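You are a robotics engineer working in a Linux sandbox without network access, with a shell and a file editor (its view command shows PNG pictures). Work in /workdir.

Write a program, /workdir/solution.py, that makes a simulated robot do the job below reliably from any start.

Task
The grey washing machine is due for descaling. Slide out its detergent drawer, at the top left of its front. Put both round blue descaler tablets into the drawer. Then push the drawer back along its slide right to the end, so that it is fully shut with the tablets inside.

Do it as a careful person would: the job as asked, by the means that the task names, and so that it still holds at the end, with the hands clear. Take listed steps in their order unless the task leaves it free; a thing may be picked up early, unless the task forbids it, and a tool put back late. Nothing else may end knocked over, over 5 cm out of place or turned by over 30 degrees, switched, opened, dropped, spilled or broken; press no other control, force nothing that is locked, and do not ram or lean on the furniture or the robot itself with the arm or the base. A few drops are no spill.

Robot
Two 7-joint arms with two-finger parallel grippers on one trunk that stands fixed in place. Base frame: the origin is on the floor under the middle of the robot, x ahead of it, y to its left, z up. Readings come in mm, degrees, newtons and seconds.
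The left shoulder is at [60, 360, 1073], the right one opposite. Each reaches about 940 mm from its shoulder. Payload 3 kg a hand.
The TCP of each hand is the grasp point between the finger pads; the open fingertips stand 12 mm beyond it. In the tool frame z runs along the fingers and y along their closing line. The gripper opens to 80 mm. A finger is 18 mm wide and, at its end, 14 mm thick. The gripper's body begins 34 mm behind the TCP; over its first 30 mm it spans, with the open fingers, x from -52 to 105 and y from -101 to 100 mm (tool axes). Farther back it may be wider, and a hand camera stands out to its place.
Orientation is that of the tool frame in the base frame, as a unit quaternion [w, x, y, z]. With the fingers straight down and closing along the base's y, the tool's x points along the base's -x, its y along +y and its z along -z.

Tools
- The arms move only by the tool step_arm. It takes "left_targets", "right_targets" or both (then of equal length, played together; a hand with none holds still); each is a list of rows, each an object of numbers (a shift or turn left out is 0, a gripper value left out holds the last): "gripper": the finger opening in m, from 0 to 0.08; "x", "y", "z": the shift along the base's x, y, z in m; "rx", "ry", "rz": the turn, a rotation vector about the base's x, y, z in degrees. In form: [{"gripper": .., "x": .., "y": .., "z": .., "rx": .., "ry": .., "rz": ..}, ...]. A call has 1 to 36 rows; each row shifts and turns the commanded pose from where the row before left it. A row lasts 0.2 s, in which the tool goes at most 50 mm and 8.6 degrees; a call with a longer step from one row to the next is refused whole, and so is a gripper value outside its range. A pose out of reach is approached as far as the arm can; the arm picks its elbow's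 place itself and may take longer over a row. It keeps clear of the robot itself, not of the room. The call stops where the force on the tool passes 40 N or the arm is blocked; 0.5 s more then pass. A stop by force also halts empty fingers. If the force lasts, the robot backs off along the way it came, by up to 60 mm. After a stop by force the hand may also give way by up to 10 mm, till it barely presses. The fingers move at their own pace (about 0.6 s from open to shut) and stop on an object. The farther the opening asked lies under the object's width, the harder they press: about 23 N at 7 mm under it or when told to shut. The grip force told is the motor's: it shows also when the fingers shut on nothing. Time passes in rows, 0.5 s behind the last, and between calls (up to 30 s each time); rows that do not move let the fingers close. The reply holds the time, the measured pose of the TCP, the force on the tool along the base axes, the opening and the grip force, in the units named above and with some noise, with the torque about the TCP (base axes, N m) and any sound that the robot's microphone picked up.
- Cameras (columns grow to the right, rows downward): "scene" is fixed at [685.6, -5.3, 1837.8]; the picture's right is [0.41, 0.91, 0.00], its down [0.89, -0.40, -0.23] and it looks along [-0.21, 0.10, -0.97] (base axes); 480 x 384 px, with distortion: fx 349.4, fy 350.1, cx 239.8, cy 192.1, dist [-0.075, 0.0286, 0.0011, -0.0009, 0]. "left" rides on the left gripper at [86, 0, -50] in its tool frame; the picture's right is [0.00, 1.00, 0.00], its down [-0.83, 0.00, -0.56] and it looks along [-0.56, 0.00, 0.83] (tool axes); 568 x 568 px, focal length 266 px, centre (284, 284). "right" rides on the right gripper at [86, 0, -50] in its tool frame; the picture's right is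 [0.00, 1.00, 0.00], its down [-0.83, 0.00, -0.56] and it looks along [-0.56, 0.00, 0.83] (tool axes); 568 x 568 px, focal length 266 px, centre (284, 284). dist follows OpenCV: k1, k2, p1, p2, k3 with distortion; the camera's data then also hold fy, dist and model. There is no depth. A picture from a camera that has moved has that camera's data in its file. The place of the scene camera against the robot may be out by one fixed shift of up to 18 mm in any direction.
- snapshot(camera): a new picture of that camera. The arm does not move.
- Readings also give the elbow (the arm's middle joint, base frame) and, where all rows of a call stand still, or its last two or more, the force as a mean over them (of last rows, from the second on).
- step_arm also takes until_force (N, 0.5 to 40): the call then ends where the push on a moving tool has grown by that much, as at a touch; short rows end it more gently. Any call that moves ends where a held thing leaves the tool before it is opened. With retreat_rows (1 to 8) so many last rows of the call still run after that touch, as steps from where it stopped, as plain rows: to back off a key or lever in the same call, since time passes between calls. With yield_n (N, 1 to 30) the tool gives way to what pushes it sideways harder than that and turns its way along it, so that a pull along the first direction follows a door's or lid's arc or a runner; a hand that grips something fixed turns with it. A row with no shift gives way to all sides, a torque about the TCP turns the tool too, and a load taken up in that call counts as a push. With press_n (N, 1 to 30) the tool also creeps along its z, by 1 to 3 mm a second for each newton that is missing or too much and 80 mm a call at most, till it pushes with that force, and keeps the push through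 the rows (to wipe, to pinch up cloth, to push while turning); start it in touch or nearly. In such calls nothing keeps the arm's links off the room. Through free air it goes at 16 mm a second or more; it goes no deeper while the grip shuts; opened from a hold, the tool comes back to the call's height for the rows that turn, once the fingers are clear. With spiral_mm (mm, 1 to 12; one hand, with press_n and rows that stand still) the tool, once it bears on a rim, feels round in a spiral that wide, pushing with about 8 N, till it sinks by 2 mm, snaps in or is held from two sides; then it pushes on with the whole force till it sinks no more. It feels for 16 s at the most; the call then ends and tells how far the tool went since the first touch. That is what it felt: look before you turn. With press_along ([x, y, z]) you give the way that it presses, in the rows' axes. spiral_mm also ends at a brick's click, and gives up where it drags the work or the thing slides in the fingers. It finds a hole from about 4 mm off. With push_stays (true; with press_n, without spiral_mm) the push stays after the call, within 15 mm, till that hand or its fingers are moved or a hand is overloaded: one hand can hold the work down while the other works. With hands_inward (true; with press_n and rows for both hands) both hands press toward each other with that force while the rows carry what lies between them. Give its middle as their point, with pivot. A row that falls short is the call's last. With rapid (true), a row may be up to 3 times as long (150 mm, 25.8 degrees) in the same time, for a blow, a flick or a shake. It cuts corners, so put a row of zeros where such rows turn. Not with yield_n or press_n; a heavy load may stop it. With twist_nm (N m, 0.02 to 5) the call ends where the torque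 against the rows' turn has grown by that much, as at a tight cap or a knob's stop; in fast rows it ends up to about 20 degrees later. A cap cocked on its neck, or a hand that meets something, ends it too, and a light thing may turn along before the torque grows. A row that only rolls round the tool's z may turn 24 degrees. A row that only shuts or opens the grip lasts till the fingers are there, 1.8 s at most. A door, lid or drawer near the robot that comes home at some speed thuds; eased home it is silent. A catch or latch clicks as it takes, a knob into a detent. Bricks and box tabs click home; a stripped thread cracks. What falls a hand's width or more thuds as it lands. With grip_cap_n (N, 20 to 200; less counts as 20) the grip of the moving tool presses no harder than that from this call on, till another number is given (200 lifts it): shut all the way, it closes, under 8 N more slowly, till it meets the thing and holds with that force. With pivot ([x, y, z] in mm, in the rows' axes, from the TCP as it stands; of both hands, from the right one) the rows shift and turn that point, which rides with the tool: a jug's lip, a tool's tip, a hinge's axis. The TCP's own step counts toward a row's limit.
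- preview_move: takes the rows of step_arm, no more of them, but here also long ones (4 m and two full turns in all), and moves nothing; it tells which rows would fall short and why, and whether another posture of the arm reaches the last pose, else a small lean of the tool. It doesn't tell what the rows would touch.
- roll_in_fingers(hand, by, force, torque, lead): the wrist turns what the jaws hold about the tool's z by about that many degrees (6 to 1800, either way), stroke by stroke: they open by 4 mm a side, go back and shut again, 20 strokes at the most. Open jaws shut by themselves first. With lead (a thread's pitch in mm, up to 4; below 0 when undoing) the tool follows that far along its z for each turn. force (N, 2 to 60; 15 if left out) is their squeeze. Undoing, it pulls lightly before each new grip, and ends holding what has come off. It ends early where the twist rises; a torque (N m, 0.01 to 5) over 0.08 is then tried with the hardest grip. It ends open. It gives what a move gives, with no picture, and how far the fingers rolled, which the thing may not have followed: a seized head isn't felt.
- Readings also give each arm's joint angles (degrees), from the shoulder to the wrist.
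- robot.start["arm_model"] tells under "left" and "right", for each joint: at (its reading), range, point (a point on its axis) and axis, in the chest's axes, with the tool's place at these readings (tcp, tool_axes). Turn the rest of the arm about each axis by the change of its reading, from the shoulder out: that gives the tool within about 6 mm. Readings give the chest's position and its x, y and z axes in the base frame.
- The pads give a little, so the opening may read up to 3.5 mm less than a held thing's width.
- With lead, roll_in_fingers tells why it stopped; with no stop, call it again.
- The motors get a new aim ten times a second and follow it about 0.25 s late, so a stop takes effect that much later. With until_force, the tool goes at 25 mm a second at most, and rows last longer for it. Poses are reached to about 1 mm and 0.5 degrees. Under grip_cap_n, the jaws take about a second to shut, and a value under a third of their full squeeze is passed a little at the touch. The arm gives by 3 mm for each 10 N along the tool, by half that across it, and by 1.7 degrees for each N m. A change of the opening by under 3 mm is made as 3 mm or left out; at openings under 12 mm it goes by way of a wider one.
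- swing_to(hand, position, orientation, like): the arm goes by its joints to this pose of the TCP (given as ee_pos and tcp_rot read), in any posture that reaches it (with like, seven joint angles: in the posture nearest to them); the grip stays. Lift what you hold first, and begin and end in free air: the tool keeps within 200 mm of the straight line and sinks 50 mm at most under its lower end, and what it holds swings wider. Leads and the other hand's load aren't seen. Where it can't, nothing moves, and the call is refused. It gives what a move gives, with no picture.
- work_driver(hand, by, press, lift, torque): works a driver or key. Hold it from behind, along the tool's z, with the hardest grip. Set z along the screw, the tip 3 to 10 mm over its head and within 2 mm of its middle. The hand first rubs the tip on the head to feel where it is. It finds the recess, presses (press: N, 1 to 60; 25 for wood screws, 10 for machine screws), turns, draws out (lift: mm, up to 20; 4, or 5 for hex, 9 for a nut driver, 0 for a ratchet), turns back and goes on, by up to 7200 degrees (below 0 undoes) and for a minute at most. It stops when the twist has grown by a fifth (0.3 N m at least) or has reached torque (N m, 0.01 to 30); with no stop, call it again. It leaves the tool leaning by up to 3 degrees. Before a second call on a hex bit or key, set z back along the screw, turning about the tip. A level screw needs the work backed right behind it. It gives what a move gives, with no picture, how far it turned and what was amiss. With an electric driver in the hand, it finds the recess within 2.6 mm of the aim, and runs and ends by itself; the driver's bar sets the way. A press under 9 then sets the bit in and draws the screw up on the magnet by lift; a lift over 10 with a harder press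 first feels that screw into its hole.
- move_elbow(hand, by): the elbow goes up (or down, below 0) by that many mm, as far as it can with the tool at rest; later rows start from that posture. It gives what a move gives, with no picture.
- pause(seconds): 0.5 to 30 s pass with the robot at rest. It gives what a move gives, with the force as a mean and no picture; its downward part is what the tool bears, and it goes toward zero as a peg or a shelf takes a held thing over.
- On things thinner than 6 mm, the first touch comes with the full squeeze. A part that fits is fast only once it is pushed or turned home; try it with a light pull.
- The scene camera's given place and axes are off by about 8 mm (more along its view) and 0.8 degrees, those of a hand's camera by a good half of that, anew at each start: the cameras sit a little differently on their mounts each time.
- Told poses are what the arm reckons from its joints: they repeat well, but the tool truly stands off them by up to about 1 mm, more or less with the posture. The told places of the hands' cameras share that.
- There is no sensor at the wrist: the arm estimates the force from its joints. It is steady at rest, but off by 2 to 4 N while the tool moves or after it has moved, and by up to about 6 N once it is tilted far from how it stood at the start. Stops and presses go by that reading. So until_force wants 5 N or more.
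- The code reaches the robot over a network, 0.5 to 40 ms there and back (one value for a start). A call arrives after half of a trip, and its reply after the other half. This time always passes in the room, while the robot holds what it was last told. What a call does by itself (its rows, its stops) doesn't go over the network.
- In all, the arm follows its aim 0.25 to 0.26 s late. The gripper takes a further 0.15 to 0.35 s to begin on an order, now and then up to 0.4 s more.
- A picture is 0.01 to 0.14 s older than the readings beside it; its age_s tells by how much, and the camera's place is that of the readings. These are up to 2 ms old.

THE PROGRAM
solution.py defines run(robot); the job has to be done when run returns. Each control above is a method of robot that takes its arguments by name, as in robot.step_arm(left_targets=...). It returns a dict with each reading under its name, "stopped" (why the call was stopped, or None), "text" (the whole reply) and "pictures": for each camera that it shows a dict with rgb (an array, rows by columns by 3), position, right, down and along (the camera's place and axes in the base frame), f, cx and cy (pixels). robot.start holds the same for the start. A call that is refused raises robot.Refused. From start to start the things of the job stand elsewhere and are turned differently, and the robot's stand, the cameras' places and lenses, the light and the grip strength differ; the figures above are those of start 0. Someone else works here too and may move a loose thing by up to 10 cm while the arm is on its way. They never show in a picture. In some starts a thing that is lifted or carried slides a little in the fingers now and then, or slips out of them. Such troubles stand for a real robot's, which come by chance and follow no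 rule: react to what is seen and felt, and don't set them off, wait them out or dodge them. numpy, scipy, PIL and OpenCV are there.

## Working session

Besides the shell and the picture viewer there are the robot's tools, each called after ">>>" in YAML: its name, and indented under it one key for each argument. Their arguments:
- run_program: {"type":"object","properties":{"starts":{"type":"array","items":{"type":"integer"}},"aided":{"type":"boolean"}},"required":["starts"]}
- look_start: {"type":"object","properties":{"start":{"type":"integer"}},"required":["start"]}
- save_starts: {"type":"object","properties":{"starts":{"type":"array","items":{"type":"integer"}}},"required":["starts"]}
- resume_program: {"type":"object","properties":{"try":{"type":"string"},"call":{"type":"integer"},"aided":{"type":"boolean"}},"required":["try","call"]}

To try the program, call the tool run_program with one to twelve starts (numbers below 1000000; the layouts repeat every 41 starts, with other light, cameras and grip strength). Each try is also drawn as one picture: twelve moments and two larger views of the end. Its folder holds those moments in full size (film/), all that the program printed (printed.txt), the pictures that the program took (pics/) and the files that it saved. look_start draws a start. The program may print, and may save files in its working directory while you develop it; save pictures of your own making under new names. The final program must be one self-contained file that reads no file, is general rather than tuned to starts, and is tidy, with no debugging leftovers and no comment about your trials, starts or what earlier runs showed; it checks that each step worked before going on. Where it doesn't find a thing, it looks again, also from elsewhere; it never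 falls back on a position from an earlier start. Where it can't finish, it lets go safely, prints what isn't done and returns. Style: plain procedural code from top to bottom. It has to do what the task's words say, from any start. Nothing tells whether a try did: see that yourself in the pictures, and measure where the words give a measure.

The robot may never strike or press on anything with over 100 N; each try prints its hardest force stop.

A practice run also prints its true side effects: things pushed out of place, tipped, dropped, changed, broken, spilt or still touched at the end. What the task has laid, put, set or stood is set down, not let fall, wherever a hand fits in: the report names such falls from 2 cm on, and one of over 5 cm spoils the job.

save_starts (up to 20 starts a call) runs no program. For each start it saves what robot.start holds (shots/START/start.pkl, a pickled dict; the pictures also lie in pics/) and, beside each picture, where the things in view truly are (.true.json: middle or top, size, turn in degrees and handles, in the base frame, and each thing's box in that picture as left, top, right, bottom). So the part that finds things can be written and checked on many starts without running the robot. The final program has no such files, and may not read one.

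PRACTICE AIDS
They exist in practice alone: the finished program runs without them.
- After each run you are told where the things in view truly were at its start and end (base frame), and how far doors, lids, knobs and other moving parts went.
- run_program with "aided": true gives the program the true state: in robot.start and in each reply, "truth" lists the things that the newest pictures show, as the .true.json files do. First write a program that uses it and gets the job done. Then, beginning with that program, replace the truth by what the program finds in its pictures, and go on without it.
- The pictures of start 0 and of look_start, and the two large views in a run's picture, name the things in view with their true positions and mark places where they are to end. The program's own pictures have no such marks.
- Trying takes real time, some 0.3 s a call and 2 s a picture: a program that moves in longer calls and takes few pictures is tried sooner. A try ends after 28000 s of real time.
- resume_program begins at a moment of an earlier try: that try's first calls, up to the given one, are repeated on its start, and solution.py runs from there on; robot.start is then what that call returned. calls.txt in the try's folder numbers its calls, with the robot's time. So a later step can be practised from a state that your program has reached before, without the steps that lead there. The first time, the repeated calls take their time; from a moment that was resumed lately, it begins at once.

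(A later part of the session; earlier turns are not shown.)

```bash
cd /workdir; grep -n -E "note_tab|plans|stopped|touch" runs/022_start109/trace.txt | head -48 | cut -c1-150; grep -A8 "^54 " runs/022_start109/trace.txt | cut -c1-130; ls runs/022_start109/pics/*.png | head -16 | xargs -n1 basename | tr '\n' ' '; echo; grep -c OK /tmp/chain_a.txt; grep -v OK /tmp/chain_a.txt | cut -c1-120
```

```text
1:  [note_tablets 0.4s] frame [912.5 262. ] -45.00 shelf[ 233.8 -444.3]0.96
2:  [note_tablets 0.3s] frame [912.5 262. ] -45.00 shelf[ 233.6 -448.7]0.96 shelf[ 241.9 -520.5]0.96
5:  [handle_plans 2.2s] left 8 cost 22 y90 t-0 l-82 > y90 t-0 l-82 [-206.5   -2.   784.9]
6:  [handle_plans 0.0s] right none
17:  [note_tablets 0.2s] frame [911.5 261.6] -44.76 shelf[ 233.6 -448.7]0.96 shelf[ 241.9 -520.5]0.96
25:  [carry_plans 7.3s] left 8 cost 244 y-177 t40 l0 > y12 t-5 l2 [-62.1 -14.4 776. ]
26:  [carry_plans 0.7s] right none
27:  [carry_plans 14.0s] left 8 cost 85 y-8 t-44 l0 > y-7 t-44 l0 [  97.6 -122.5  881.2]
28:  [carry_plans 16.1s] right 1 cost 86 y1 t-12 l0 > y-3 t-12 l0 [  94.5 -289.6  879.9]
38:  [note_tablets 0.1s] frame [911.4 261.7] -44.75 
40:  [look_plans 0.1s] left 8 cost 15 y-7 t-28 l0 > y-7 t-28 l0 [ 138.1 -430.6 1141.5]
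41:  [look_plans 0.1s] right 8 cost 17 y29 t-5 l0 > y29 t-5 l0 [ 208.4 -440.9 1115.3]
46:  [note_tablets 0.1s] frame [911.  262.2] -44.63 shelf[ 230.2 -446.4]0.95 shelf[ 238.1 -517.3]0.94
47:  [carry_plans 6.4s] left 8 cost 223 y7 t-44 l0 > y-11 t-6 l-1 [-67.6 -11.1 777. ]
48:  [carry_plans 0.4s] right none
49:  [carry_plans 6.0s] left 8 cost 88 y1 t-39 l0 > y-23 t-39 l0 [  91.1 -254.8  881.3]
50:  [carry_plans 6.6s] right 4 cost 106 y14 t-1 l0 > y-20 t-1 l0 [  91.6 -294.4  878.4]
57:  [note_tablets 0.1s] frame [911.  262.2] -44.63 
59:  [look_plans 0.1s] left 8 cost 16 y-167 t37 l0 > y-167 t37 l0 [ 110.3 -462.8 1068.2]
60:  [look_plans 0.1s] right 8 cost 15 y44 t-24 l0 > y44 t-24 l0 [ 175.6 -473.8 1108.6]
69:  [note_tablets 0.1s] frame [911.1 261.9] -44.67 shelf[ 233.  -449.6]0.95 shelf[ 240.9 -521.4]0.94
70:  [carry_plans 12.5s] left 8 cost 204 y2 t-41 l0 > y-17 t-1 l8 [-58.1   9.7 773. ]
71:  [carry_plans 0.8s] right none
72:  [carry_plans 10.8s] left 8 cost 89 y-5 t-42 l0 > y25 t-42 l0 [  97.4 -171.6  881.2]
73:  [carry_plans 6.8s] right 8 cost 83 y20 t-11 l0 > y-18 t-11 l0 [  93.4 -299.3  879.8]
82:  [note_tablets 0.1s] frame [911.3 261.7] -44.74 shelf[ 232.2 -449.1]0.95 shelf[ 240.2 -521. ]0.90
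83:47 step_ r touch [ 232.2 -449.9  975.1] F[ 0.1 -0.2  1.7] g50.0/0 arm66 j61  
92:56 step_ r low [  92.9 -299.3  880.1] F[ 1.3 -1.2  1.3] g30.2/39 arm54 j24 stopped in row 5 (right hand): the force on the tool changed by as much 
96:  [note_tablets 0.1s] frame [911.4 261.6] -44.66 machine[  91.6 -301. ]0.86 shelf[ 240.2 -521. ]0.90
97:  [carry_plans 20.2s] left 8 cost 172 y-14 t-12 l0 > y-2 t-1 l2 [-76.4  -6.5 771. ]
98:  [carry_plans 0.5s] right none
112:  [note_tablets 0.1s] frame [912.  261.2] -44.64 shelf[ 240.2 -521. ]0.90
114:  [carry_plans 5.4s] left 7 cost 232 y2 t-42 l0 > y9 t-4 l0 [-60.4 -13.1 775. ]
115:  [carry_plans 0.3s] right none
116:  [carry_plans 8.0s] left 8 cost 73 y4 t-45 l0 > y-4 t-45 l0 [  90.7 -210.4  881.1]
117:  [carry_plans 9.5s] right 4 cost 103 y165 t43 l0 > y-151 t43 l0 [  96.5 -207.8  881.2]
124:  [note_tablets 0.1s] frame [912.  261.2] -44.64 
126:  [look_plans 0.1s] left 8 cost 16 y-152 t27 l0 > y-152 t27 l0 [ 134.9 -479.2 1083.9]
127:  [look_plans 0.1s] right 8 cost 18 y63 t-6 l0 > y63 t-6 l0 [ 175.1 -509.8 1129.3]
133:  [note_tablets 0.1s] frame [911.  262.1] -44.63 machine[ 149.2 -273.3]0.96 shelf[ 238.6 -518.3]0.93
134:  [carry_plans 4.5s] left 3 cost 235 y-175 t45 l0 > y-4 t-3 l10 [-54.3   1.4 775. ]
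135:  [carry_plans 0.5s] right none
149:  [note_tablets 0.0s] frame [911.  262.1] -44.63 shelf[ 238.6 -518.3]0.93
151:  [carry_plans 5.2s] left 8 cost 214 y-5 t-44 l0 > y-9 t2 l8 [-66.  -1. 770.]
152:  [carry_plans 0.3s] right none
153:  [carry_plans 5.2s] left 8 cost 71 y-9 t-47 l0 > y-23 t-47 l0 [  89.6 -173.8  881.1]
154:  [carry_plans 6.1s] right 8 cost 90 y5 t-21 l0 > y-7 t-21 l0 [  98.2 -288.8  880.7]
163:  [note_tablets 0.1s] frame [911.  262.1] -44.63 
54 step_ r over [  93.2 -328.9  896.9] F[ 1.1 -2.   1.8] g30.2/40 arm64 j39  
55 step_ r above [  94.2 -299.3  897.6] F[ 1.  -1.1 -1.6] g30.2/38 arm64 j24  
56 step_ r low [  92.9 -299.3  880.1] F[ 1.3 -1.2  1.3] g30.2/39 arm54 j24 stopped in row 5 (right hand): the force on the tool ch
57 step_ r  [  92.9 -299.3  880.1] F[ 1.3 -1.2  1.4] g40.2/0 arm54 j24  
58 step_ r above [  93.9 -299.9  897.5] F[ 2.1  0.4 -2.3] g40.2/0 arm62 j24  
59 step_ r sight [  94.4 -314.   896.5] F[-0.3  2.2  0.1] g40.2/0 arm63 j31  
  [note_tablets 0.1s] frame [911.4 261.6] -44.66 machine[  91.6 -301. ]0.86 shelf[ 240.2 -521. ]0.90
  [carry_plans 20.2s] left 8 cost 172 y-14 t-12 l0 > y-2 t-1 l2 [-76.4  -6.5 771. ]
  [carry_plans 0.5s] right none
000_left.png 000_right.png 000_scene.png 010_left.png 019_left.png 030_left.png 035_left.png 041_left.png 050_right.png 059_right.png 075_right.png 088_left.png 095_left.png 101_left.png 114_left.png 123_left.png 
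79
8 8 [ 267. -417.] -> [ 333. -422.] [ 257. -354.]  dragr60 dropl124/z765 none[ 333. -422.] none[ 333. -422.] none[ 333. -
75 34 [ 284. -428.] -> [ 331. -360.] [ 206. -385.]  dropl116/z764 none[ 331. -360.] none[ 331. -360.] none[ 331. -360.] 
79 38 [ 255. -438.] -> [ 341. -397.] [ 244. -511.]  relayr152 dropl86/z767 none[ 341. -397.] none[ 341. -397.] none[ 341
```

View /workdir/runs/022_start109/film.png

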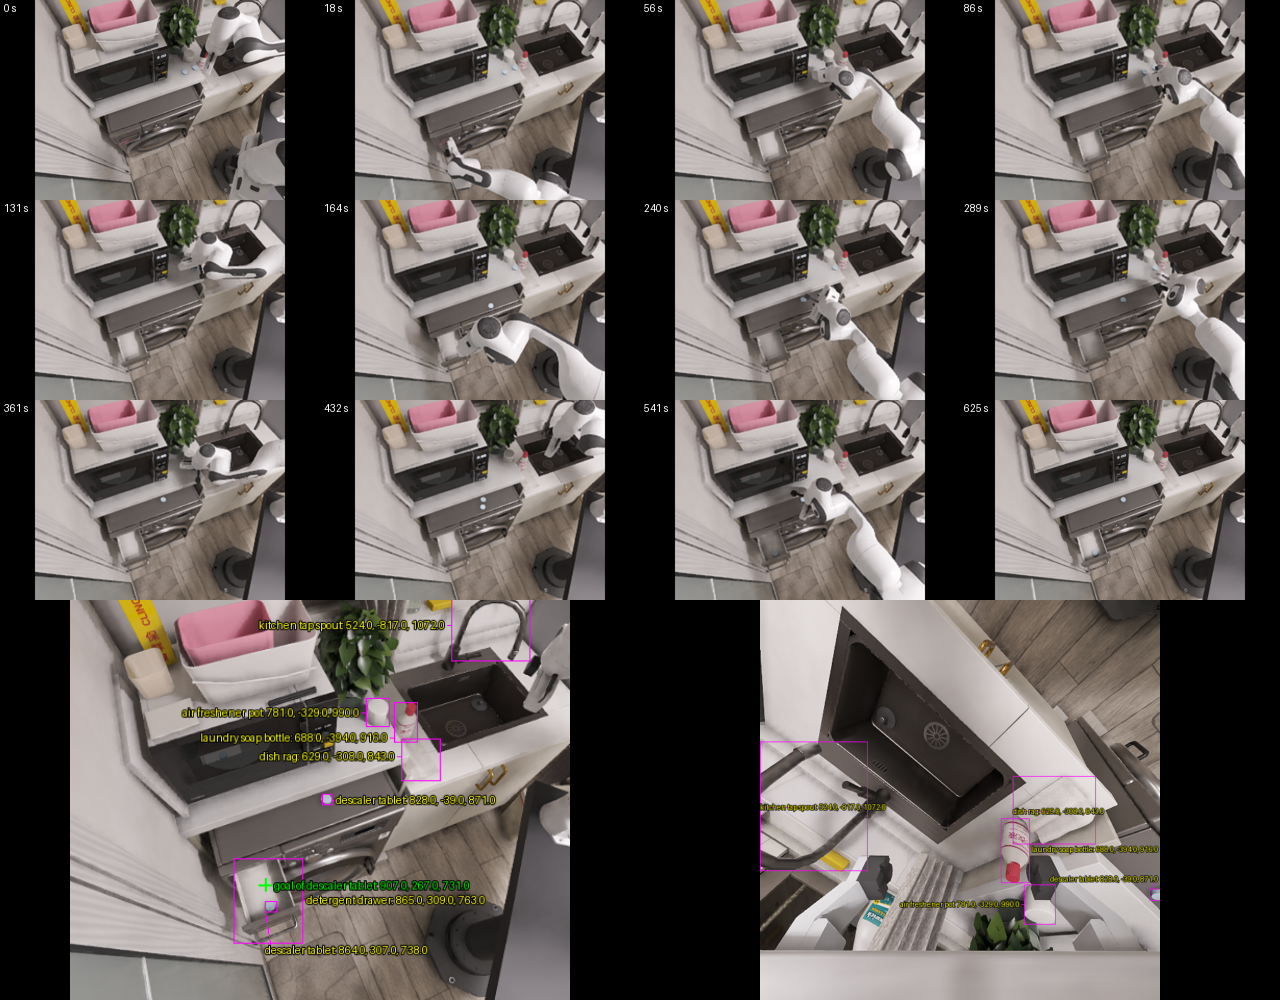

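```bash
cd /workdir; ls; ls dev runs; wc -l dev/p*.py; cat dev/p1_model.py
```

```text
dev
mont.py
pics
runs
shots
solution.py
start0
summ.py
summ2.py
v
dev:
base.py
build.sh
dbg.py
e1.py
e2.py
e3.py
e4.py
kin.py
mkviews.py
mounts.pkl
p1_model.py
p2_vision.py
p3_machine.py
p4_plan.py
p5_job.py
t1.py
t10.py
t11.py
t11b.py
t12.py
t13.py
t14.py
t15.py
t16.py
t17.py
t18.py
t19.py
t2.py
t20.py
t21.py
t22.py
t23.py
t24.py
t25.py
t26.py
t27.py
t28.py
t29.py
t3.py
t4.py
t5.py
t6.py
t7.py
t8.py
t9.py
tools.py
tools2.py

runs:
002_start1
005_start0
006_start5
007_start5
008_start0
009_start1
010_start1
011_start1
012_start1
013_start11
013_start26
013_start32
014_start41
014_start49
014_start73
015_start41
016_start43
016_start48
016_start55
016_start61
016_start74
016_start82
017_start48
022_start100
022_start101
022_start103
022_start104
022_start105
022_start106
022_start107
022_start109
  255 dev/p1_model.py
  184 dev/p2_vision.py
  105 dev/p3_machine.py
  348 dev/p4_plan.py
  362 dev/p5_job.py
 1254 total
"""Put two descaler tablets into the detergent drawer of the washing machine and shut it.

The work is planned in the machine's frame, which is found in the pictures of each run: its
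origin is on the floor under the middle of the shut drawer's handle, u runs into the machine,
v to the left and z up. Lengths are in mm, angles in degrees, boxes (u0, u1, v0, v1, z0, z1).
A seventh number rounds a box off sideways by that radius, which also gives upright cylinders.
"""
from types import SimpleNamespace

import cv2
import numpy as np
from scipy.ndimage import gaussian_filter1d
from scipy.optimize import minimize
from scipy.sparse.csgraph import dijkstra
from scipy.spatial.transform import Rotation

U, V, UP = np.eye(3)
OTHER = {"left": "right", "right": "left"}

HANDLE, HANDLE_THICKNESS = np.array([0.0, 0.0, 778.0]), 12.0
SLIDE = 164.0
TRAY_FLOOR, TRAY_RIM = 731.0, 791.0
TABLETS, TABLET_RADIUS, TABLET_HEIGHT = 2, 16.0, 13.0

FURNITURE = {
    "machine": (35, 640, -497, 97, 0, 865),
    "shelf": (158, 700, -547, 160, 920, 960),
    "counter": (85, 700, -2000, -540, 0, 838),
    "side panel": (90, 700, -540, -497, 0, 920),
    "dial": (2, 35, -210, -146, 760, 824),
    "buttons": (26, 35, -254, -96, 728, 756),
    "porthole": (-25, 35, -450, 50, 200, 718),
    "microwave": (226, 620, -328, 115, 960, 1232),
    "microwave controls": (212, 226, -318, -222, 985, 1200),
    "tubs": (280, 620, -310, 100, 1222, 1380),
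    "board": (195, 470, 128, 160, 960, 1258),
    "air freshener": (323, 323, -510, -510, 960, 1020, 32),
    "plant pot": (428, 428, -492, -492, 960, 1100, 68),
    "leaves": (428, 428, -492, -492, 1085, 1271, 108),
    "bottle": (265, 342, -654, -592, 838, 1000),
    "sink wall": (420, 700, -2000, -600, 838, 2500),
    "wall": (-2000, 700, 156, 400, 0, 2500),
    "door frame": (-110, 0, 148, 160, 0, 2500),
    "door handle": (-900, -730, 100, 160, 1020, 1090),
    "overhead": (-2000, 700, -2000, 400, 1720, 2500),
}
DRAWER = {
    "drawer front": (35, 49, -84, 84, 722, 836),
    "tray front": (49, 57, -70, 70, 725, TRAY_RIM),
    "tray right": (49, 245, -70, -67, 725, TRAY_RIM),
    "tray left": (49, 245, 67, 70, 725, TRAY_RIM),
    "tray": (57, 245, -67, 67, 725, TRAY_FLOOR),
    "handle": (-6, 35, -70, 70, 772, 784),
}
ELBOW_STRAIGHT = 30.0
ROBOT_PLATE = (-185, 185, -490, 490, 690, 742)
ROBOT_MAST = (-170, -90, -40, 40, 742, 2000)
HAND = [
    (-18, 18, -103, 103, -108, -34),
    (-25, 25, -70, 70, -108, -65),
    (-32, 32, -32, 32, -112, -88),
    (-18, 18, -93, 93, -148, -108),
    (-52, -28, -18, 18, -81, -45),
    (88, 103, -13, 13, -60, -49),
    (77, 112, -13, 13, -83, -60),
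    (30, 80, -6, 6, -98, -70),
]


class Unfinished(Exception):
    """The job cannot be carried on."""


# ---------------------------------------------------------------- geometry

def unit(vector):
    return np.asarray(vector, float) / np.linalg.norm(vector, axis=-1, keepdims=True)


def turn(axis, degrees):
    return Rotation.from_rotvec(np.multiply.outer(np.radians(degrees), axis)).as_matrix()


def downward(yaw, tilt, lean=0.0):
    """Tool axes, fingers down: the camera toward -u turned by yaw, the camera's side raised by
    tilt, and the fingers' closing line tipped by lean."""
    return turn(UP, yaw) @ np.diag([-1.0, 1.0, -1.0]) @ turn(V, tilt) @ turn(U, lean)


def turn_between(first, last):
    """The rotation vector, in radians, that takes axes to others."""
    return Rotation.from_matrix(last @ np.swapaxes(first, -1, -2)).as_rotvec()


def grid(*ranges):
    return np.stack(np.meshgrid(*ranges, indexing="ij"), -1).reshape(-1, len(ranges))


def measures(boxes):
    """Middles, half sizes and rounding radii of boxes."""
    numbers = np.array([(*box, 0)[:7] for box in boxes], float)
    low, high = numbers[:, 0:6:2], numbers[:, 1:6:2]
    return (low + high) / 2, (high - low) / 2, numbers[:, 6]


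def obstacles(job):
    """The named boxes of the room, with the drawer as it now stands."""
    drawer = {name: (box[0] - job.pulled, box[1] - job.pulled, *box[2:])
              for name, box in DRAWER.items()}
    tablets = {f"tablet {number}": (u, u, v, v, z - TABLET_HEIGHT / 2, z + TABLET_HEIGHT / 2,
                                    TABLET_RADIUS)
               for number, (u, v, z) in enumerate(tablet.middle for tablet in job.tablets)}
    return {**FURNITURE, **drawer, **tablets}


def altered(job, **changes):
    """The job's state as it would be after the changes."""
    return SimpleNamespace(**{**vars(job), **changes})


# ---------------------------------------------------------------- the arms' model

def arm_model(job, hand):
    """Joint axes and tool of an arm at its first readings, in the machine's frame."""
    start = job.robot.start
    model = start["arm_model"][hand]
    axes = job.axes.T @ np.array(start["chest axes"]).T
    chest = job.axes.T @ (np.array(start["chest position"]) - job.origin)
    limits = np.array(model["range"]).T
    limits[0, 3] = ELBOW_STRAIGHT
    return SimpleNamespace(
        at=np.array(model["at"]), limits=limits,
        points=np.array(model["point"]) @ axes.T + chest, lines=unit(model["axis"]) @ axes.T,
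        tcp=axes @ model["tcp"] + chest, tool=axes @ np.array(model["tool_axes"]).T,
        inward=1 if hand == "right" else -1)


def set_frame(job, origin, yaw):
    job.origin, job.yaw, job.axes = origin, yaw, turn(UP, yaw)
    job.arms = {hand: arm_model(job, hand) for hand in OTHER}


def forward(arm, postures):
    """TCPs, tool axes, joint points and joint axes for rows of joint angles."""
    angles = np.radians(np.atleast_2d(postures) - arm.at)[:, :, None, None]
    rotation = np.tile(np.eye(3), (len(angles), 1, 1))
    shift = np.zeros((len(angles), 3))
    points, lines = np.zeros((2, len(angles), 7, 3))
    for i in range(7):
        points[:, i] = rotation @ arm.points[i] + shift
        lines[:, i] = rotation @ arm.lines[i]
        skew = np.cross(np.eye(3), arm.lines[i])
        rotation = rotation @ (np.eye(3) + np.sin(angles[:, i]) * skew
                               + (1 - np.cos(angles[:, i])) * (skew @ skew))
        shift = points[:, i] - rotation @ arm.points[i]
    return rotation @ arm.tcp + shift, rotation @ arm.tool, points, lines


def inverse(arm, place, axes, postures, steps):
    """Bring postures to tool poses by least joint motion; also tell which of them got there."""
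    postures = np.array(np.atleast_2d(postures), float)
    for _ in range(steps):
        tcp, tool, points, lines = forward(arm, postures)
        error = np.hstack([(place - tcp) / 200, turn_between(tool, axes)])
        jacobian = np.concatenate([np.cross(lines, tcp[:, None] - points) / 200, lines], 2)
        square = jacobian.transpose(0, 2, 1) @ jacobian + 2e-3 * np.eye(6)
        change = np.degrees(jacobian @ np.linalg.solve(square, error[..., None]))[..., 0]
        change /= np.maximum(1, np.abs(change).max(1, keepdims=True) / 25)
        postures = np.clip(postures + change, arm.limits[0] + 3, arm.limits[1] - 3)
    return postures, np.abs(error).max(1) < 4e-3


def arm_balls(arm, postures):
    """Balls that cover an arm: middles and radii. The last four stand for the gripper."""
    tcp, tool, points, lines = forward(arm, postures)
    shoulder, upper, elbow, wrist = (points[:, i] for i in (1, 2, 3, 4))
    forearm = lines[:, 4] * ((wrist - elbow) * lines[:, 4]).sum(1, keepdims=True)
    bow = arm.inward * lines[:, 5]
    balls = [(shoulder + side * 55 * lines[:, 1], 75) for side in (-1, 1)]
    balls += [(shoulder - drop * UP, 80) for drop in (130, 260)]
    balls += [(shoulder + part * (upper - shoulder), 68) for part in (0.35, 0.6, 0.8)]
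    balls += [(elbow + side * 50 * lines[:, 3], 66) for side in (-1, 1)]
    balls += [(wrist - part * forearm, 64) for part in (0.85, 0.7, 0.55)]
    balls += [(wrist - part * forearm + out * bow, 52)
              for part, out in ((0.4, 55), (0.25, 70), (0.12, 75))]
    balls += [(wrist + out * bow, 56) for out in (0, 40, 78)]
    balls += [(tcp - back * tool[:, :, 2], 49) for back in (135, 175, 215, 258)]
    balls += [(tcp + tool @ np.array(at, float), radius) for at, radius in (
        ((0, -62, -80), 62), ((0, 62, -80), 62), ((85, 0, -65), 30), ((0, 0, -35), 55))]
    return np.stack([ball[0] for ball in balls], 1), np.array([ball[1] for ball in balls], float)


def ball_gaps(middles, radii, boxes):
    """Least distance between each row of balls and the boxes."""
    def corner(a, b):
        return np.where((a > 0) & (b > 0), np.hypot(a, b), np.maximum(a, b))

    centres, halves, rounds = measures(boxes)
    u, v, z = np.moveaxis(np.abs(middles[:, :, None] - centres) - halves, 3, 0)
    return (corner(corner(u, v) - rounds, z) - radii[:, None]).min((1, 2))


def hand_gaps(job, places, axes, opening, spared=()):
    """Least distance between the gripper and the room, by separating axes.

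    The fingers may come near the boxes that are named in spared.
    """
    inner = opening / 2
    fingers = [(-9.5, 9.5, *sorted((side * inner, side * (inner + thick))), *reach)
               for side in (-1, 1)
               for thick, reach in ((14, (-6, 12)), (20, (-15, -6)), (26, (-34, -15)))]
    room = {name: box for name, box in obstacles(job).items()
            if name == "machine" or ball_gaps(places[None], np.full(len(places), 230), [box]) < 0}
    part_middles, part_halves, _ = measures(fingers + HAND)
    centres, halves, rounds = measures(room.values())
    fixed = np.vstack([turn(UP, np.arange(0, 180, 22.5 if rounds.any() else 90)) @ U, UP])
    grace = np.zeros((len(part_middles), len(room)))
    grace[:len(fingers), [name in spared for name in room]] = 100
    gaps = []
    for first in range(0, len(places), 200):
        place, tool = places[first:first + 200], axes[first:first + 200]
        own = tool.transpose(0, 2, 1)
        crossed = np.cross(np.eye(3)[None, :, None], own[:, None]).reshape(-1, 9, 3)
        ways = np.concatenate([np.tile(fixed, (len(own), 1, 1)), own, unit(crossed + 1e-6)], 1)
        extent = np.abs(ways) @ halves.T + np.hypot(ways[..., :1], ways[..., 1:2]) * rounds
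        part_at = ways @ (place[:, :, None] + tool @ part_middles.T)
        apart = (np.abs(part_at[..., None] - (ways @ centres.T)[:, :, None])
                 - (np.abs(ways @ tool) @ part_halves.T)[..., None] - extent[:, :, None])
        gaps.append((apart.max(1) + grace).min((1, 2)))
    return np.concatenate(gaps)


def arm_gaps(job, hand, postures, beside):
    """Least distance of an arm's links from the room, and of arm and gripper from the robot.

    The other arm is taken to stand in the posture beside.
    """
    middles, radii = arm_balls(job.arms[hand], postures)
    theirs, their_radii = arm_balls(job.arms[OTHER[hand]], beside)

    def between(a, a_radii, b, b_radii):
        distance = np.linalg.norm(a[:, :, None] - b[:, None], axis=3)
        return (distance - a_radii[:, None] - b_radii).min((1, 2))

    return np.min([
        ball_gaps(middles[:, 4:-4], radii[4:-4], obstacles(job).values()),
        ball_gaps(middles[:, 4:] @ job.axes.T + job.origin, radii[4:], [ROBOT_PLATE, ROBOT_MAST]),
        between(middles[:, 4:], radii[4:], theirs, their_radii),
        between(middles[:, -11:], radii[-11:], middles[:, :6], radii[:6])], axis=0)


def joint_room(arm, postures):
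    return np.minimum(postures - arm.limits[0], arm.limits[1] - postures).min(-1)
```

```bash
cd /workdir; cat dev/p2_vision.py; cat dev/p3_machine.py
```

```text
# ---------------------------------------------------------------- seeing

PAD_CORNER = np.array([9.0, 9.5, -4.0])
SURE_FIT, TRAY_FIT = 0.78, 0.5
SUPPORTS = ("shelf", "machine", "counter", "tray")
SOLID = ("machine", "shelf", "counter", "microwave", "wall", "drawer front")


def tool_pose(readings, hand):
    """TCP and tool axes in the base frame."""
    w, x, y, z = readings[f"{hand}_tcp_rot"]
    return np.array(readings[f"{hand}_ee_pos"], float), Rotation.from_quat([x, y, z, w]).as_matrix()


def view_of(picture):
    """A picture with its camera in the base frame, freed of distortion."""
    lens = np.array([[picture["f"], 0, picture["cx"] - 0.5],
                     [0, picture.get("fy", picture["f"]), picture["cy"] - 0.5], [0, 0, 1]])
    rgb = np.ascontiguousarray(picture["rgb"], np.uint8)
    if "dist" in picture:
        rgb = cv2.undistort(rgb, lens, np.array(picture["dist"], float))
    axes = np.column_stack([picture[name] for name in ("right", "down", "along")])
    return SimpleNamespace(rgb=rgb, lens=lens, place=np.array(picture["position"], float),
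                           axes=Rotation.from_matrix(axes).as_matrix(),
                           free=np.ones(rgb.shape[:2], np.uint8))


def eye_of(job, view):
    return job.axes.T @ (view.place - job.origin)


def brightness(view, blur):
    return cv2.GaussianBlur(np.log(view.rgb.astype(np.float32).mean(2) + 25), (0, 0), blur)


def project(view, points):
    """Pixels of points in the base frame; those behind the camera land far outside."""
    local = (points - view.place) @ view.axes
    pixels = (local / np.maximum(local[..., 2:], 1e-3)) @ view.lens.T
    return np.where(local[..., 2:] > 10, np.clip(pixels[..., :2], -3000, 3000), -3000)


def sample(image, pixels):
    """The image's values at pixels, NaN outside it."""
    flat = pixels.reshape(-1, 2).astype(np.float32)
    rows = np.pad(flat, ((0, -len(flat) % 1024), (0, 0))).reshape(-1, 1024, 2)
    values = cv2.remap(image, rows, None, cv2.INTER_LINEAR, borderValue=np.nan)
    return values.ravel()[:len(flat)].reshape(pixels.shape[:-1])


def polish(score, start, step):
    """The nearest maximum of score."""
    simplex = np.vstack([start, start + np.diag(step)])
    return minimize(lambda x: -score(x), start, method="Nelder-Mead",
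                    options={"initial_simplex": simplex, "xatol": 0.02, "fatol": 1e-4}).x


def mount_error(picture, readings, hand):
    """How a hand's camera sits off its given place, from the pads' borders on the fingers.

    Returns its shift in its own axes and its roll.
    """
    view = view_of(picture)
    tcp, tool = tool_pose(readings, hand)
    x, y, z = PAD_CORNER + V * readings[f"{hand}_finger_gap"] / 2
    pairs = [((x, y + 0.8, z + s), (x, y - 0.8, z + s)) for s in np.linspace(2, 14, 8)]
    pairs += [((x - s, y + 0.4, z - 0.8), (x - s, y - 0.4, z + 0.8)) for s in np.linspace(2, 15, 8)]
    pairs = np.concatenate([pairs, np.array(pairs) * [1, -1, 1]])
    local = (pairs @ tool.T + tcp - view.place) @ view.axes

    def contrast(image, shifts, roll):
        points = (local - np.reshape(shifts, (-1, 1, 1, 3))) @ turn(UP, roll)
        values = sample(image, ((points / points[..., 2:]) @ view.lens.T)[..., :2])
        return np.tanh(np.nan_to_num(values[..., 0] - values[..., 1]) * 2).mean(1)

    shifts = grid(np.arange(-15.0, 16), np.arange(-15.0, 16), np.arange(-26.0, 27, 1.5))
    best = shifts[contrast(brightness(view, 1.5), shifts, 0).argmax()]
    image = brightness(view, 2.0)
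    best = polish(lambda e: contrast(image, e[:3], e[3])[0], np.append(best, 0), [0.5] * 3 + [0.2])
    return best[:3], best[3]


def hand_view(job, hand, picture, readings):
    """A hand camera's picture with the mount's error taken out and the gripper masked."""
    view = view_of(picture)
    shift, roll = job.mounts[hand]
    view.place = view.place + view.axes @ shift
    view.axes = view.axes @ turn(UP, roll)
    tcp, tool = tool_pose(readings, hand)
    inner = readings[f"{hand}_finger_gap"] / 2
    for side in (-1, 1):
        for thick, reach in ((16, (-6, 13)), (28, (-36, -6))):
            corners = grid((-11, 11), side * (inner + np.array([-1, thick])), reach)
            outline = cv2.convexHull(project(view, corners @ tool.T + tcp).astype(np.int32))
            cv2.fillConvexPoly(view.free, outline, 0)
    view.free[int(project(view, tcp + tool @ (21, 0, -32))[1]):] = 0
    return view


def hidden(job, eyes, points):
    """Which points lie behind or in something solid, this taken 3 mm smaller all round."""
    centres, halves, _ = measures(obstacles(job)[name] for name in SOLID)
    eyes, ways = eyes[..., None, :], (points - eyes)[..., None, :] + 1e-9
    ends = np.array([(centres + side * (halves - 3) - eyes) / ways for side in (-1, 1)])
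    near, far = ends.min(0).max(-1), ends.max(0).min(-1)
    return ((near <= far) & (near > 0) & (near < 1)).any(-1)


def blue_spots(view):
    """Patches that are bluer than what lies around them, cut out at many levels."""
    rgb = cv2.GaussianBlur(view.rgb.astype(np.float32), (0, 0), 1) + 20
    blue = np.log(rgb[..., 2] / rgb[..., 0])
    usable = (view.free > 0) & (rgb.mean(2) > 60)
    for level in np.median(blue[usable]) + np.arange(-0.06, 0.36, 0.02):
        above = ((blue > level) & usable).astype(np.uint8)
        above = cv2.morphologyEx(above, cv2.MORPH_OPEN, np.ones((3, 3), np.uint8))
        _, labels, stats, _ = cv2.connectedComponentsWithStats(above)
        for label in np.flatnonzero((stats[:, 4] > 30) & (stats[:, 4] < 12000)):
            left, top, width, height, _ = stats[label]
            window = np.s_[max(top - 8, 0):top + height + 8, max(left - 8, 0):left + width + 8]
            core = (labels[window] == label).astype(np.uint8)
            rings = [cv2.dilate(core, np.ones((size, size), np.uint8)) for size in (5, 13)]
            inside = np.median(blue[window][core > 0])
            outside = np.median(blue[window][rings[1] > rings[0]])
            if inside - outside > 0.05 and level > outside + 0.25 * (inside - outside):
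                yield labels == label


def tablets_of(job, view, spot, may_split=True):
    """Read a blue patch as a tablet that lies flat on something and, if it is large, as two.

    Each has its middle, the name of its support, and fit: the share of overlap between
    the patch and its outline.
    """
    room, eye = obstacles(job), eye_of(job, view)
    pixels = np.argwhere(spot)
    row, column = pixels.mean(0)
    way = job.axes.T @ view.axes @ np.linalg.solve(view.lens, [column, row, 1])
    rim = turn(UP, np.arange(0, 360, 15)) @ (TABLET_RADIUS * U)
    rim = np.vstack([rim + side * TABLET_HEIGHT / 2 * UP for side in (-1, 1)])
    for name in SUPPORTS:
        u0, u1, v0, v1, _, top = room[name]
        reach = (top + TABLET_HEIGHT / 2 - eye[2]) / min(way[2], -1e-6)
        middle = eye + reach * way
        over = reach > 0 and u0 - 8 < middle[0] < u1 and v0 - 8 < middle[1] < v1 + 8
        if not over or hidden(job, eye, middle + max(TRAY_RIM - middle[2], 0) * way / way[2]):
            continue
        outline = project(view, (middle + rim) @ job.axes.T + job.origin)
        shape = cv2.fillConvexPoly(np.zeros(spot.shape, np.uint8), cv2.convexHull(
            (outline * 16).astype(np.int32)), 1, shift=4) > 0
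        yield SimpleNamespace(middle=middle, support=name,
                              fit=(shape & spot).sum() / (shape | spot).sum())
        spread, ways = np.linalg.eigh(np.cov(pixels.T))
        if may_split and 1.5 < spot.sum() / (shape.sum() + 1) < 2.3 and spread[1] > 2 * spread[0]:
            for side in (-1, 1):
                half = np.zeros_like(spot)
                half[tuple(pixels[side * (pixels - (row, column)) @ ways[:, 1] > 0].T)] = True
                yield from tablets_of(job, view, half, may_split=False)
        return


def tablets_in(job, view):
    """The tablets in a picture, the best seen first. In the drawer they need not lie flat."""
    found = [tablet for spot in blue_spots(view) for tablet in tablets_of(job, view, spot)
             if tablet.fit > (TRAY_FIT if tablet.support == "tray" else SURE_FIT)]
    tablets = []
    for tablet in sorted(found, key=lambda tablet: -tablet.fit):
        if all(np.linalg.norm(tablet.middle - kept.middle) > 22 for kept in tablets):
            tablets.append(tablet)
    return tablets


def note_tablets(job, view):
    """Take the tablets' places from a picture; keep only those known before that it cannot show."""
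    seen = tablets_in(job, view)
    for tablet in job.tablets:
        around = tablet.middle + grid((-20, 20), (-20, 20), (0,))
        shown = sample(view.free.astype(np.float32), project(view, around @ job.axes.T + job.origin))
        in_sight = (shown > 0.9).all() and not hidden(job, eye_of(job, view), around).any()
        if not in_sight and all(np.linalg.norm(tablet.middle - new.middle) > 26 for new in seen):
            seen.append(tablet)
    job.tablets = sorted(seen, key=lambda tablet: tablet.fit < SURE_FIT)[:TABLETS]


# Borders between dark and bright: where they run, and the way to their brighter side.
BORDERS = [
    ((156, 156, -540, -200, 957, 957), U), ((156, 156, -200, 140, 957, 957), U),
    ((158, 158, -490, -200, 918, 918), U), ((158, 158, -200, 90, 918, 918), U),
    ((165, 290, -549, -549, 956, 956), V),
    ((226, 226, -320, 110, 978, 978), -U), ((227, 227, 119, 119, 985, 1220), V),
    ((251, 251, -328, -328, 985, 1100), U), ((251, 251, -328, -328, 1100, 1220), U),
    ((228, 250, -328, -328, 974, 974), -V),
    ((193, 193, -1100, -720, 838, 838), -U), ((195, 380, -712, -712, 838, 838), V),
    ((70, 150, -499, -499, 859, 859), V), ((40, 100, 94, 94, 861, 861), V),
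    ((35, 35, -490, 90, 855, 855), UP),
    ((69, 69, -490, -200, 860, 860), U), ((61, 61, -490, -200, 860, 860), -U),
    ((69, 69, -200, 80, 860, 860), U), ((61, 61, -200, 80, 860, 860), -U),
    ((70, 150, -483, -483, 860, 860), V), ((70, 150, -489, -489, 860, 860), -V),
    ((35, 35, -84, -84, 735, 850), V), ((35, 35, -94, -94, 735, 850), -V),
    ((35, 35, -435, -280, 832, 832), UP), ((35, 35, -440, -440, 765, 828), -V),
    ((35, 35, -275, -275, 790, 828), V),
    ((36, 36, -478, -478, 636, 682), V), ((36, 36, -436, -436, 636, 682), -V),
]
DRAWER_BORDERS = [
    ((35, 35, -65, 65, 785, 785), UP), ((35, 35, -60, 60, 761, 761), -UP),
    ((35, 35, -70, -70, 763, 782), -V), ((35, 35, 70, 70, 763, 782), V),
]
TRAY_BORDERS = [
    ((49, 49, -60, 60, 791, 791), U), ((49, 49, -45, 45, 836, 836), U),
    ((57, 57, -60, 60, 791, 791), -U),
]


def room_angle(views):
    """The angle, up to quarter turns, along which most level edges in the pictures run."""
    votes = np.zeros(180)
    for view in views:
        image = brightness(view, 1.5)
        across, down = cv2.Sobel(image, -1, 1, 0), cv2.Sobel(image, -1, 0, 1)
        rows, columns = np.nonzero((np.hypot(across, down) > 0.15) & (view.free > 0))
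        a, b = across[rows, columns], down[rows, columns]
        normals = np.column_stack([a, b, -a * columns - b * rows]) @ view.lens @ view.axes.T
        angles = np.degrees(np.arctan2(normals[:, 1], normals[:, 0]))
        votes += np.bincount(np.round(2 * angles).astype(int) % 180, minlength=180)
    return gaussian_filter1d(votes, 2, mode="wrap").argmax() / 2


def border_pairs(borders, width, count):
    """Pairs of points along the borders, one on the bright side and one on the dark."""
    return np.array([(point + width * way, point - width * way) for box, way in borders
                     for point in np.linspace(*np.reshape(box, (3, 2)).T, count)])


def border_match(views, pairs):
    """A function that tells how many pairs fit the pictures, for rows of origins and one yaw."""
    images = [np.where(view.free > 0, brightness(view, 1.2), np.nan) for view in views]

    def match(origins, yaw):
        points = np.reshape(origins, (-1, 1, 1, 3)) + pairs @ turn(UP, yaw).T
        total = 0
        for view, image in zip(views, images):
            values = sample(image, project(view, points))
            total += np.nansum(np.tanh(4 * (values[..., 0] - values[..., 1])), 1)
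        return total

    return match


def best_origin(match, around, yaw, reach, step):
    """The best origin on a grid along the machine's axes: its score, its lead, and itself."""
    shifts = grid(*(np.arange(-side, side + 1, step) for side in reach), [0.0])
    origins = around + shifts @ turn(UP, yaw).T
    scores = np.concatenate([match(origins[i:i + 500], yaw) for i in range(0, len(origins), 500)])
    best = scores.argmax()
    rivals = scores[np.linalg.norm(origins - origins[best], axis=1) > 25]
    return scores[best], scores[best] - rivals.max(initial=0), origins[best]


def machine_in(scene, hand_views):
    """Origin and yaw of the machine's frame, or None if the pictures do not show it clearly."""
    borders = BORDERS + DRAWER_BORDERS
    angle = room_angle([scene] + hand_views)
    rough = border_match([scene] + hand_views, border_pairs(borders, 9, 3))
    fits = {yaw: best_origin(rough, turn(UP, yaw) @ (600, 0, 0), yaw, (500, 1200), 12)
            for yaw in (angle - 90, angle)}
    yaw = max(fits, key=lambda yaw: fits[yaw][0])
    fine = border_match(hand_views, border_pairs(borders, 2.5, 10))
    score, lead, origin = best_origin(fine, fits[yaw][2], yaw, (25, 100), 2.5)
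    return (origin, yaw) if score > 100 and lead > 15 else None


def refine_frame(job, view):
    """Fit the machine's frame to one more picture, together with all the earlier ones."""
    pairs = border_pairs(BORDERS if job.pulled else BORDERS + DRAWER_BORDERS, 1.5, 12)
    job.matches.append(border_match([view], pairs[~hidden(job, eye_of(job, view), pairs[:, 0])]))
    best = polish(lambda x: sum(match([x[0], x[1], 0], x[2])[0] for match in job.matches),
                  np.append(job.origin[:2], job.yaw), [2, 2, 0.3])
    set_frame(job, np.append(best[:2], 0), best[2])


def drawer_in(job, view):
    """How far the drawer stands out in a picture, or None if that cannot be told."""
    pairs = border_pairs(DRAWER_BORDERS + TRAY_BORDERS, 1.5, 12)
    pairs = pairs[~hidden(job, eye_of(job, view), pairs[:, 0] - job.pulled * U)]
    pulls = np.arange(-4.0, SLIDE + 5)
    scores = border_match([view], pairs)(job.origin - np.outer(pulls, job.axes @ U), job.yaw)
    rival = scores[np.abs(pulls - pulls[scores.argmax()]) > 8].max()
    sure = scores.max() > max(16, 1.5 * rival) and eye_of(job, view)[0] < -job.pulled
    return pulls[scores.argmax()] if sure else None
```

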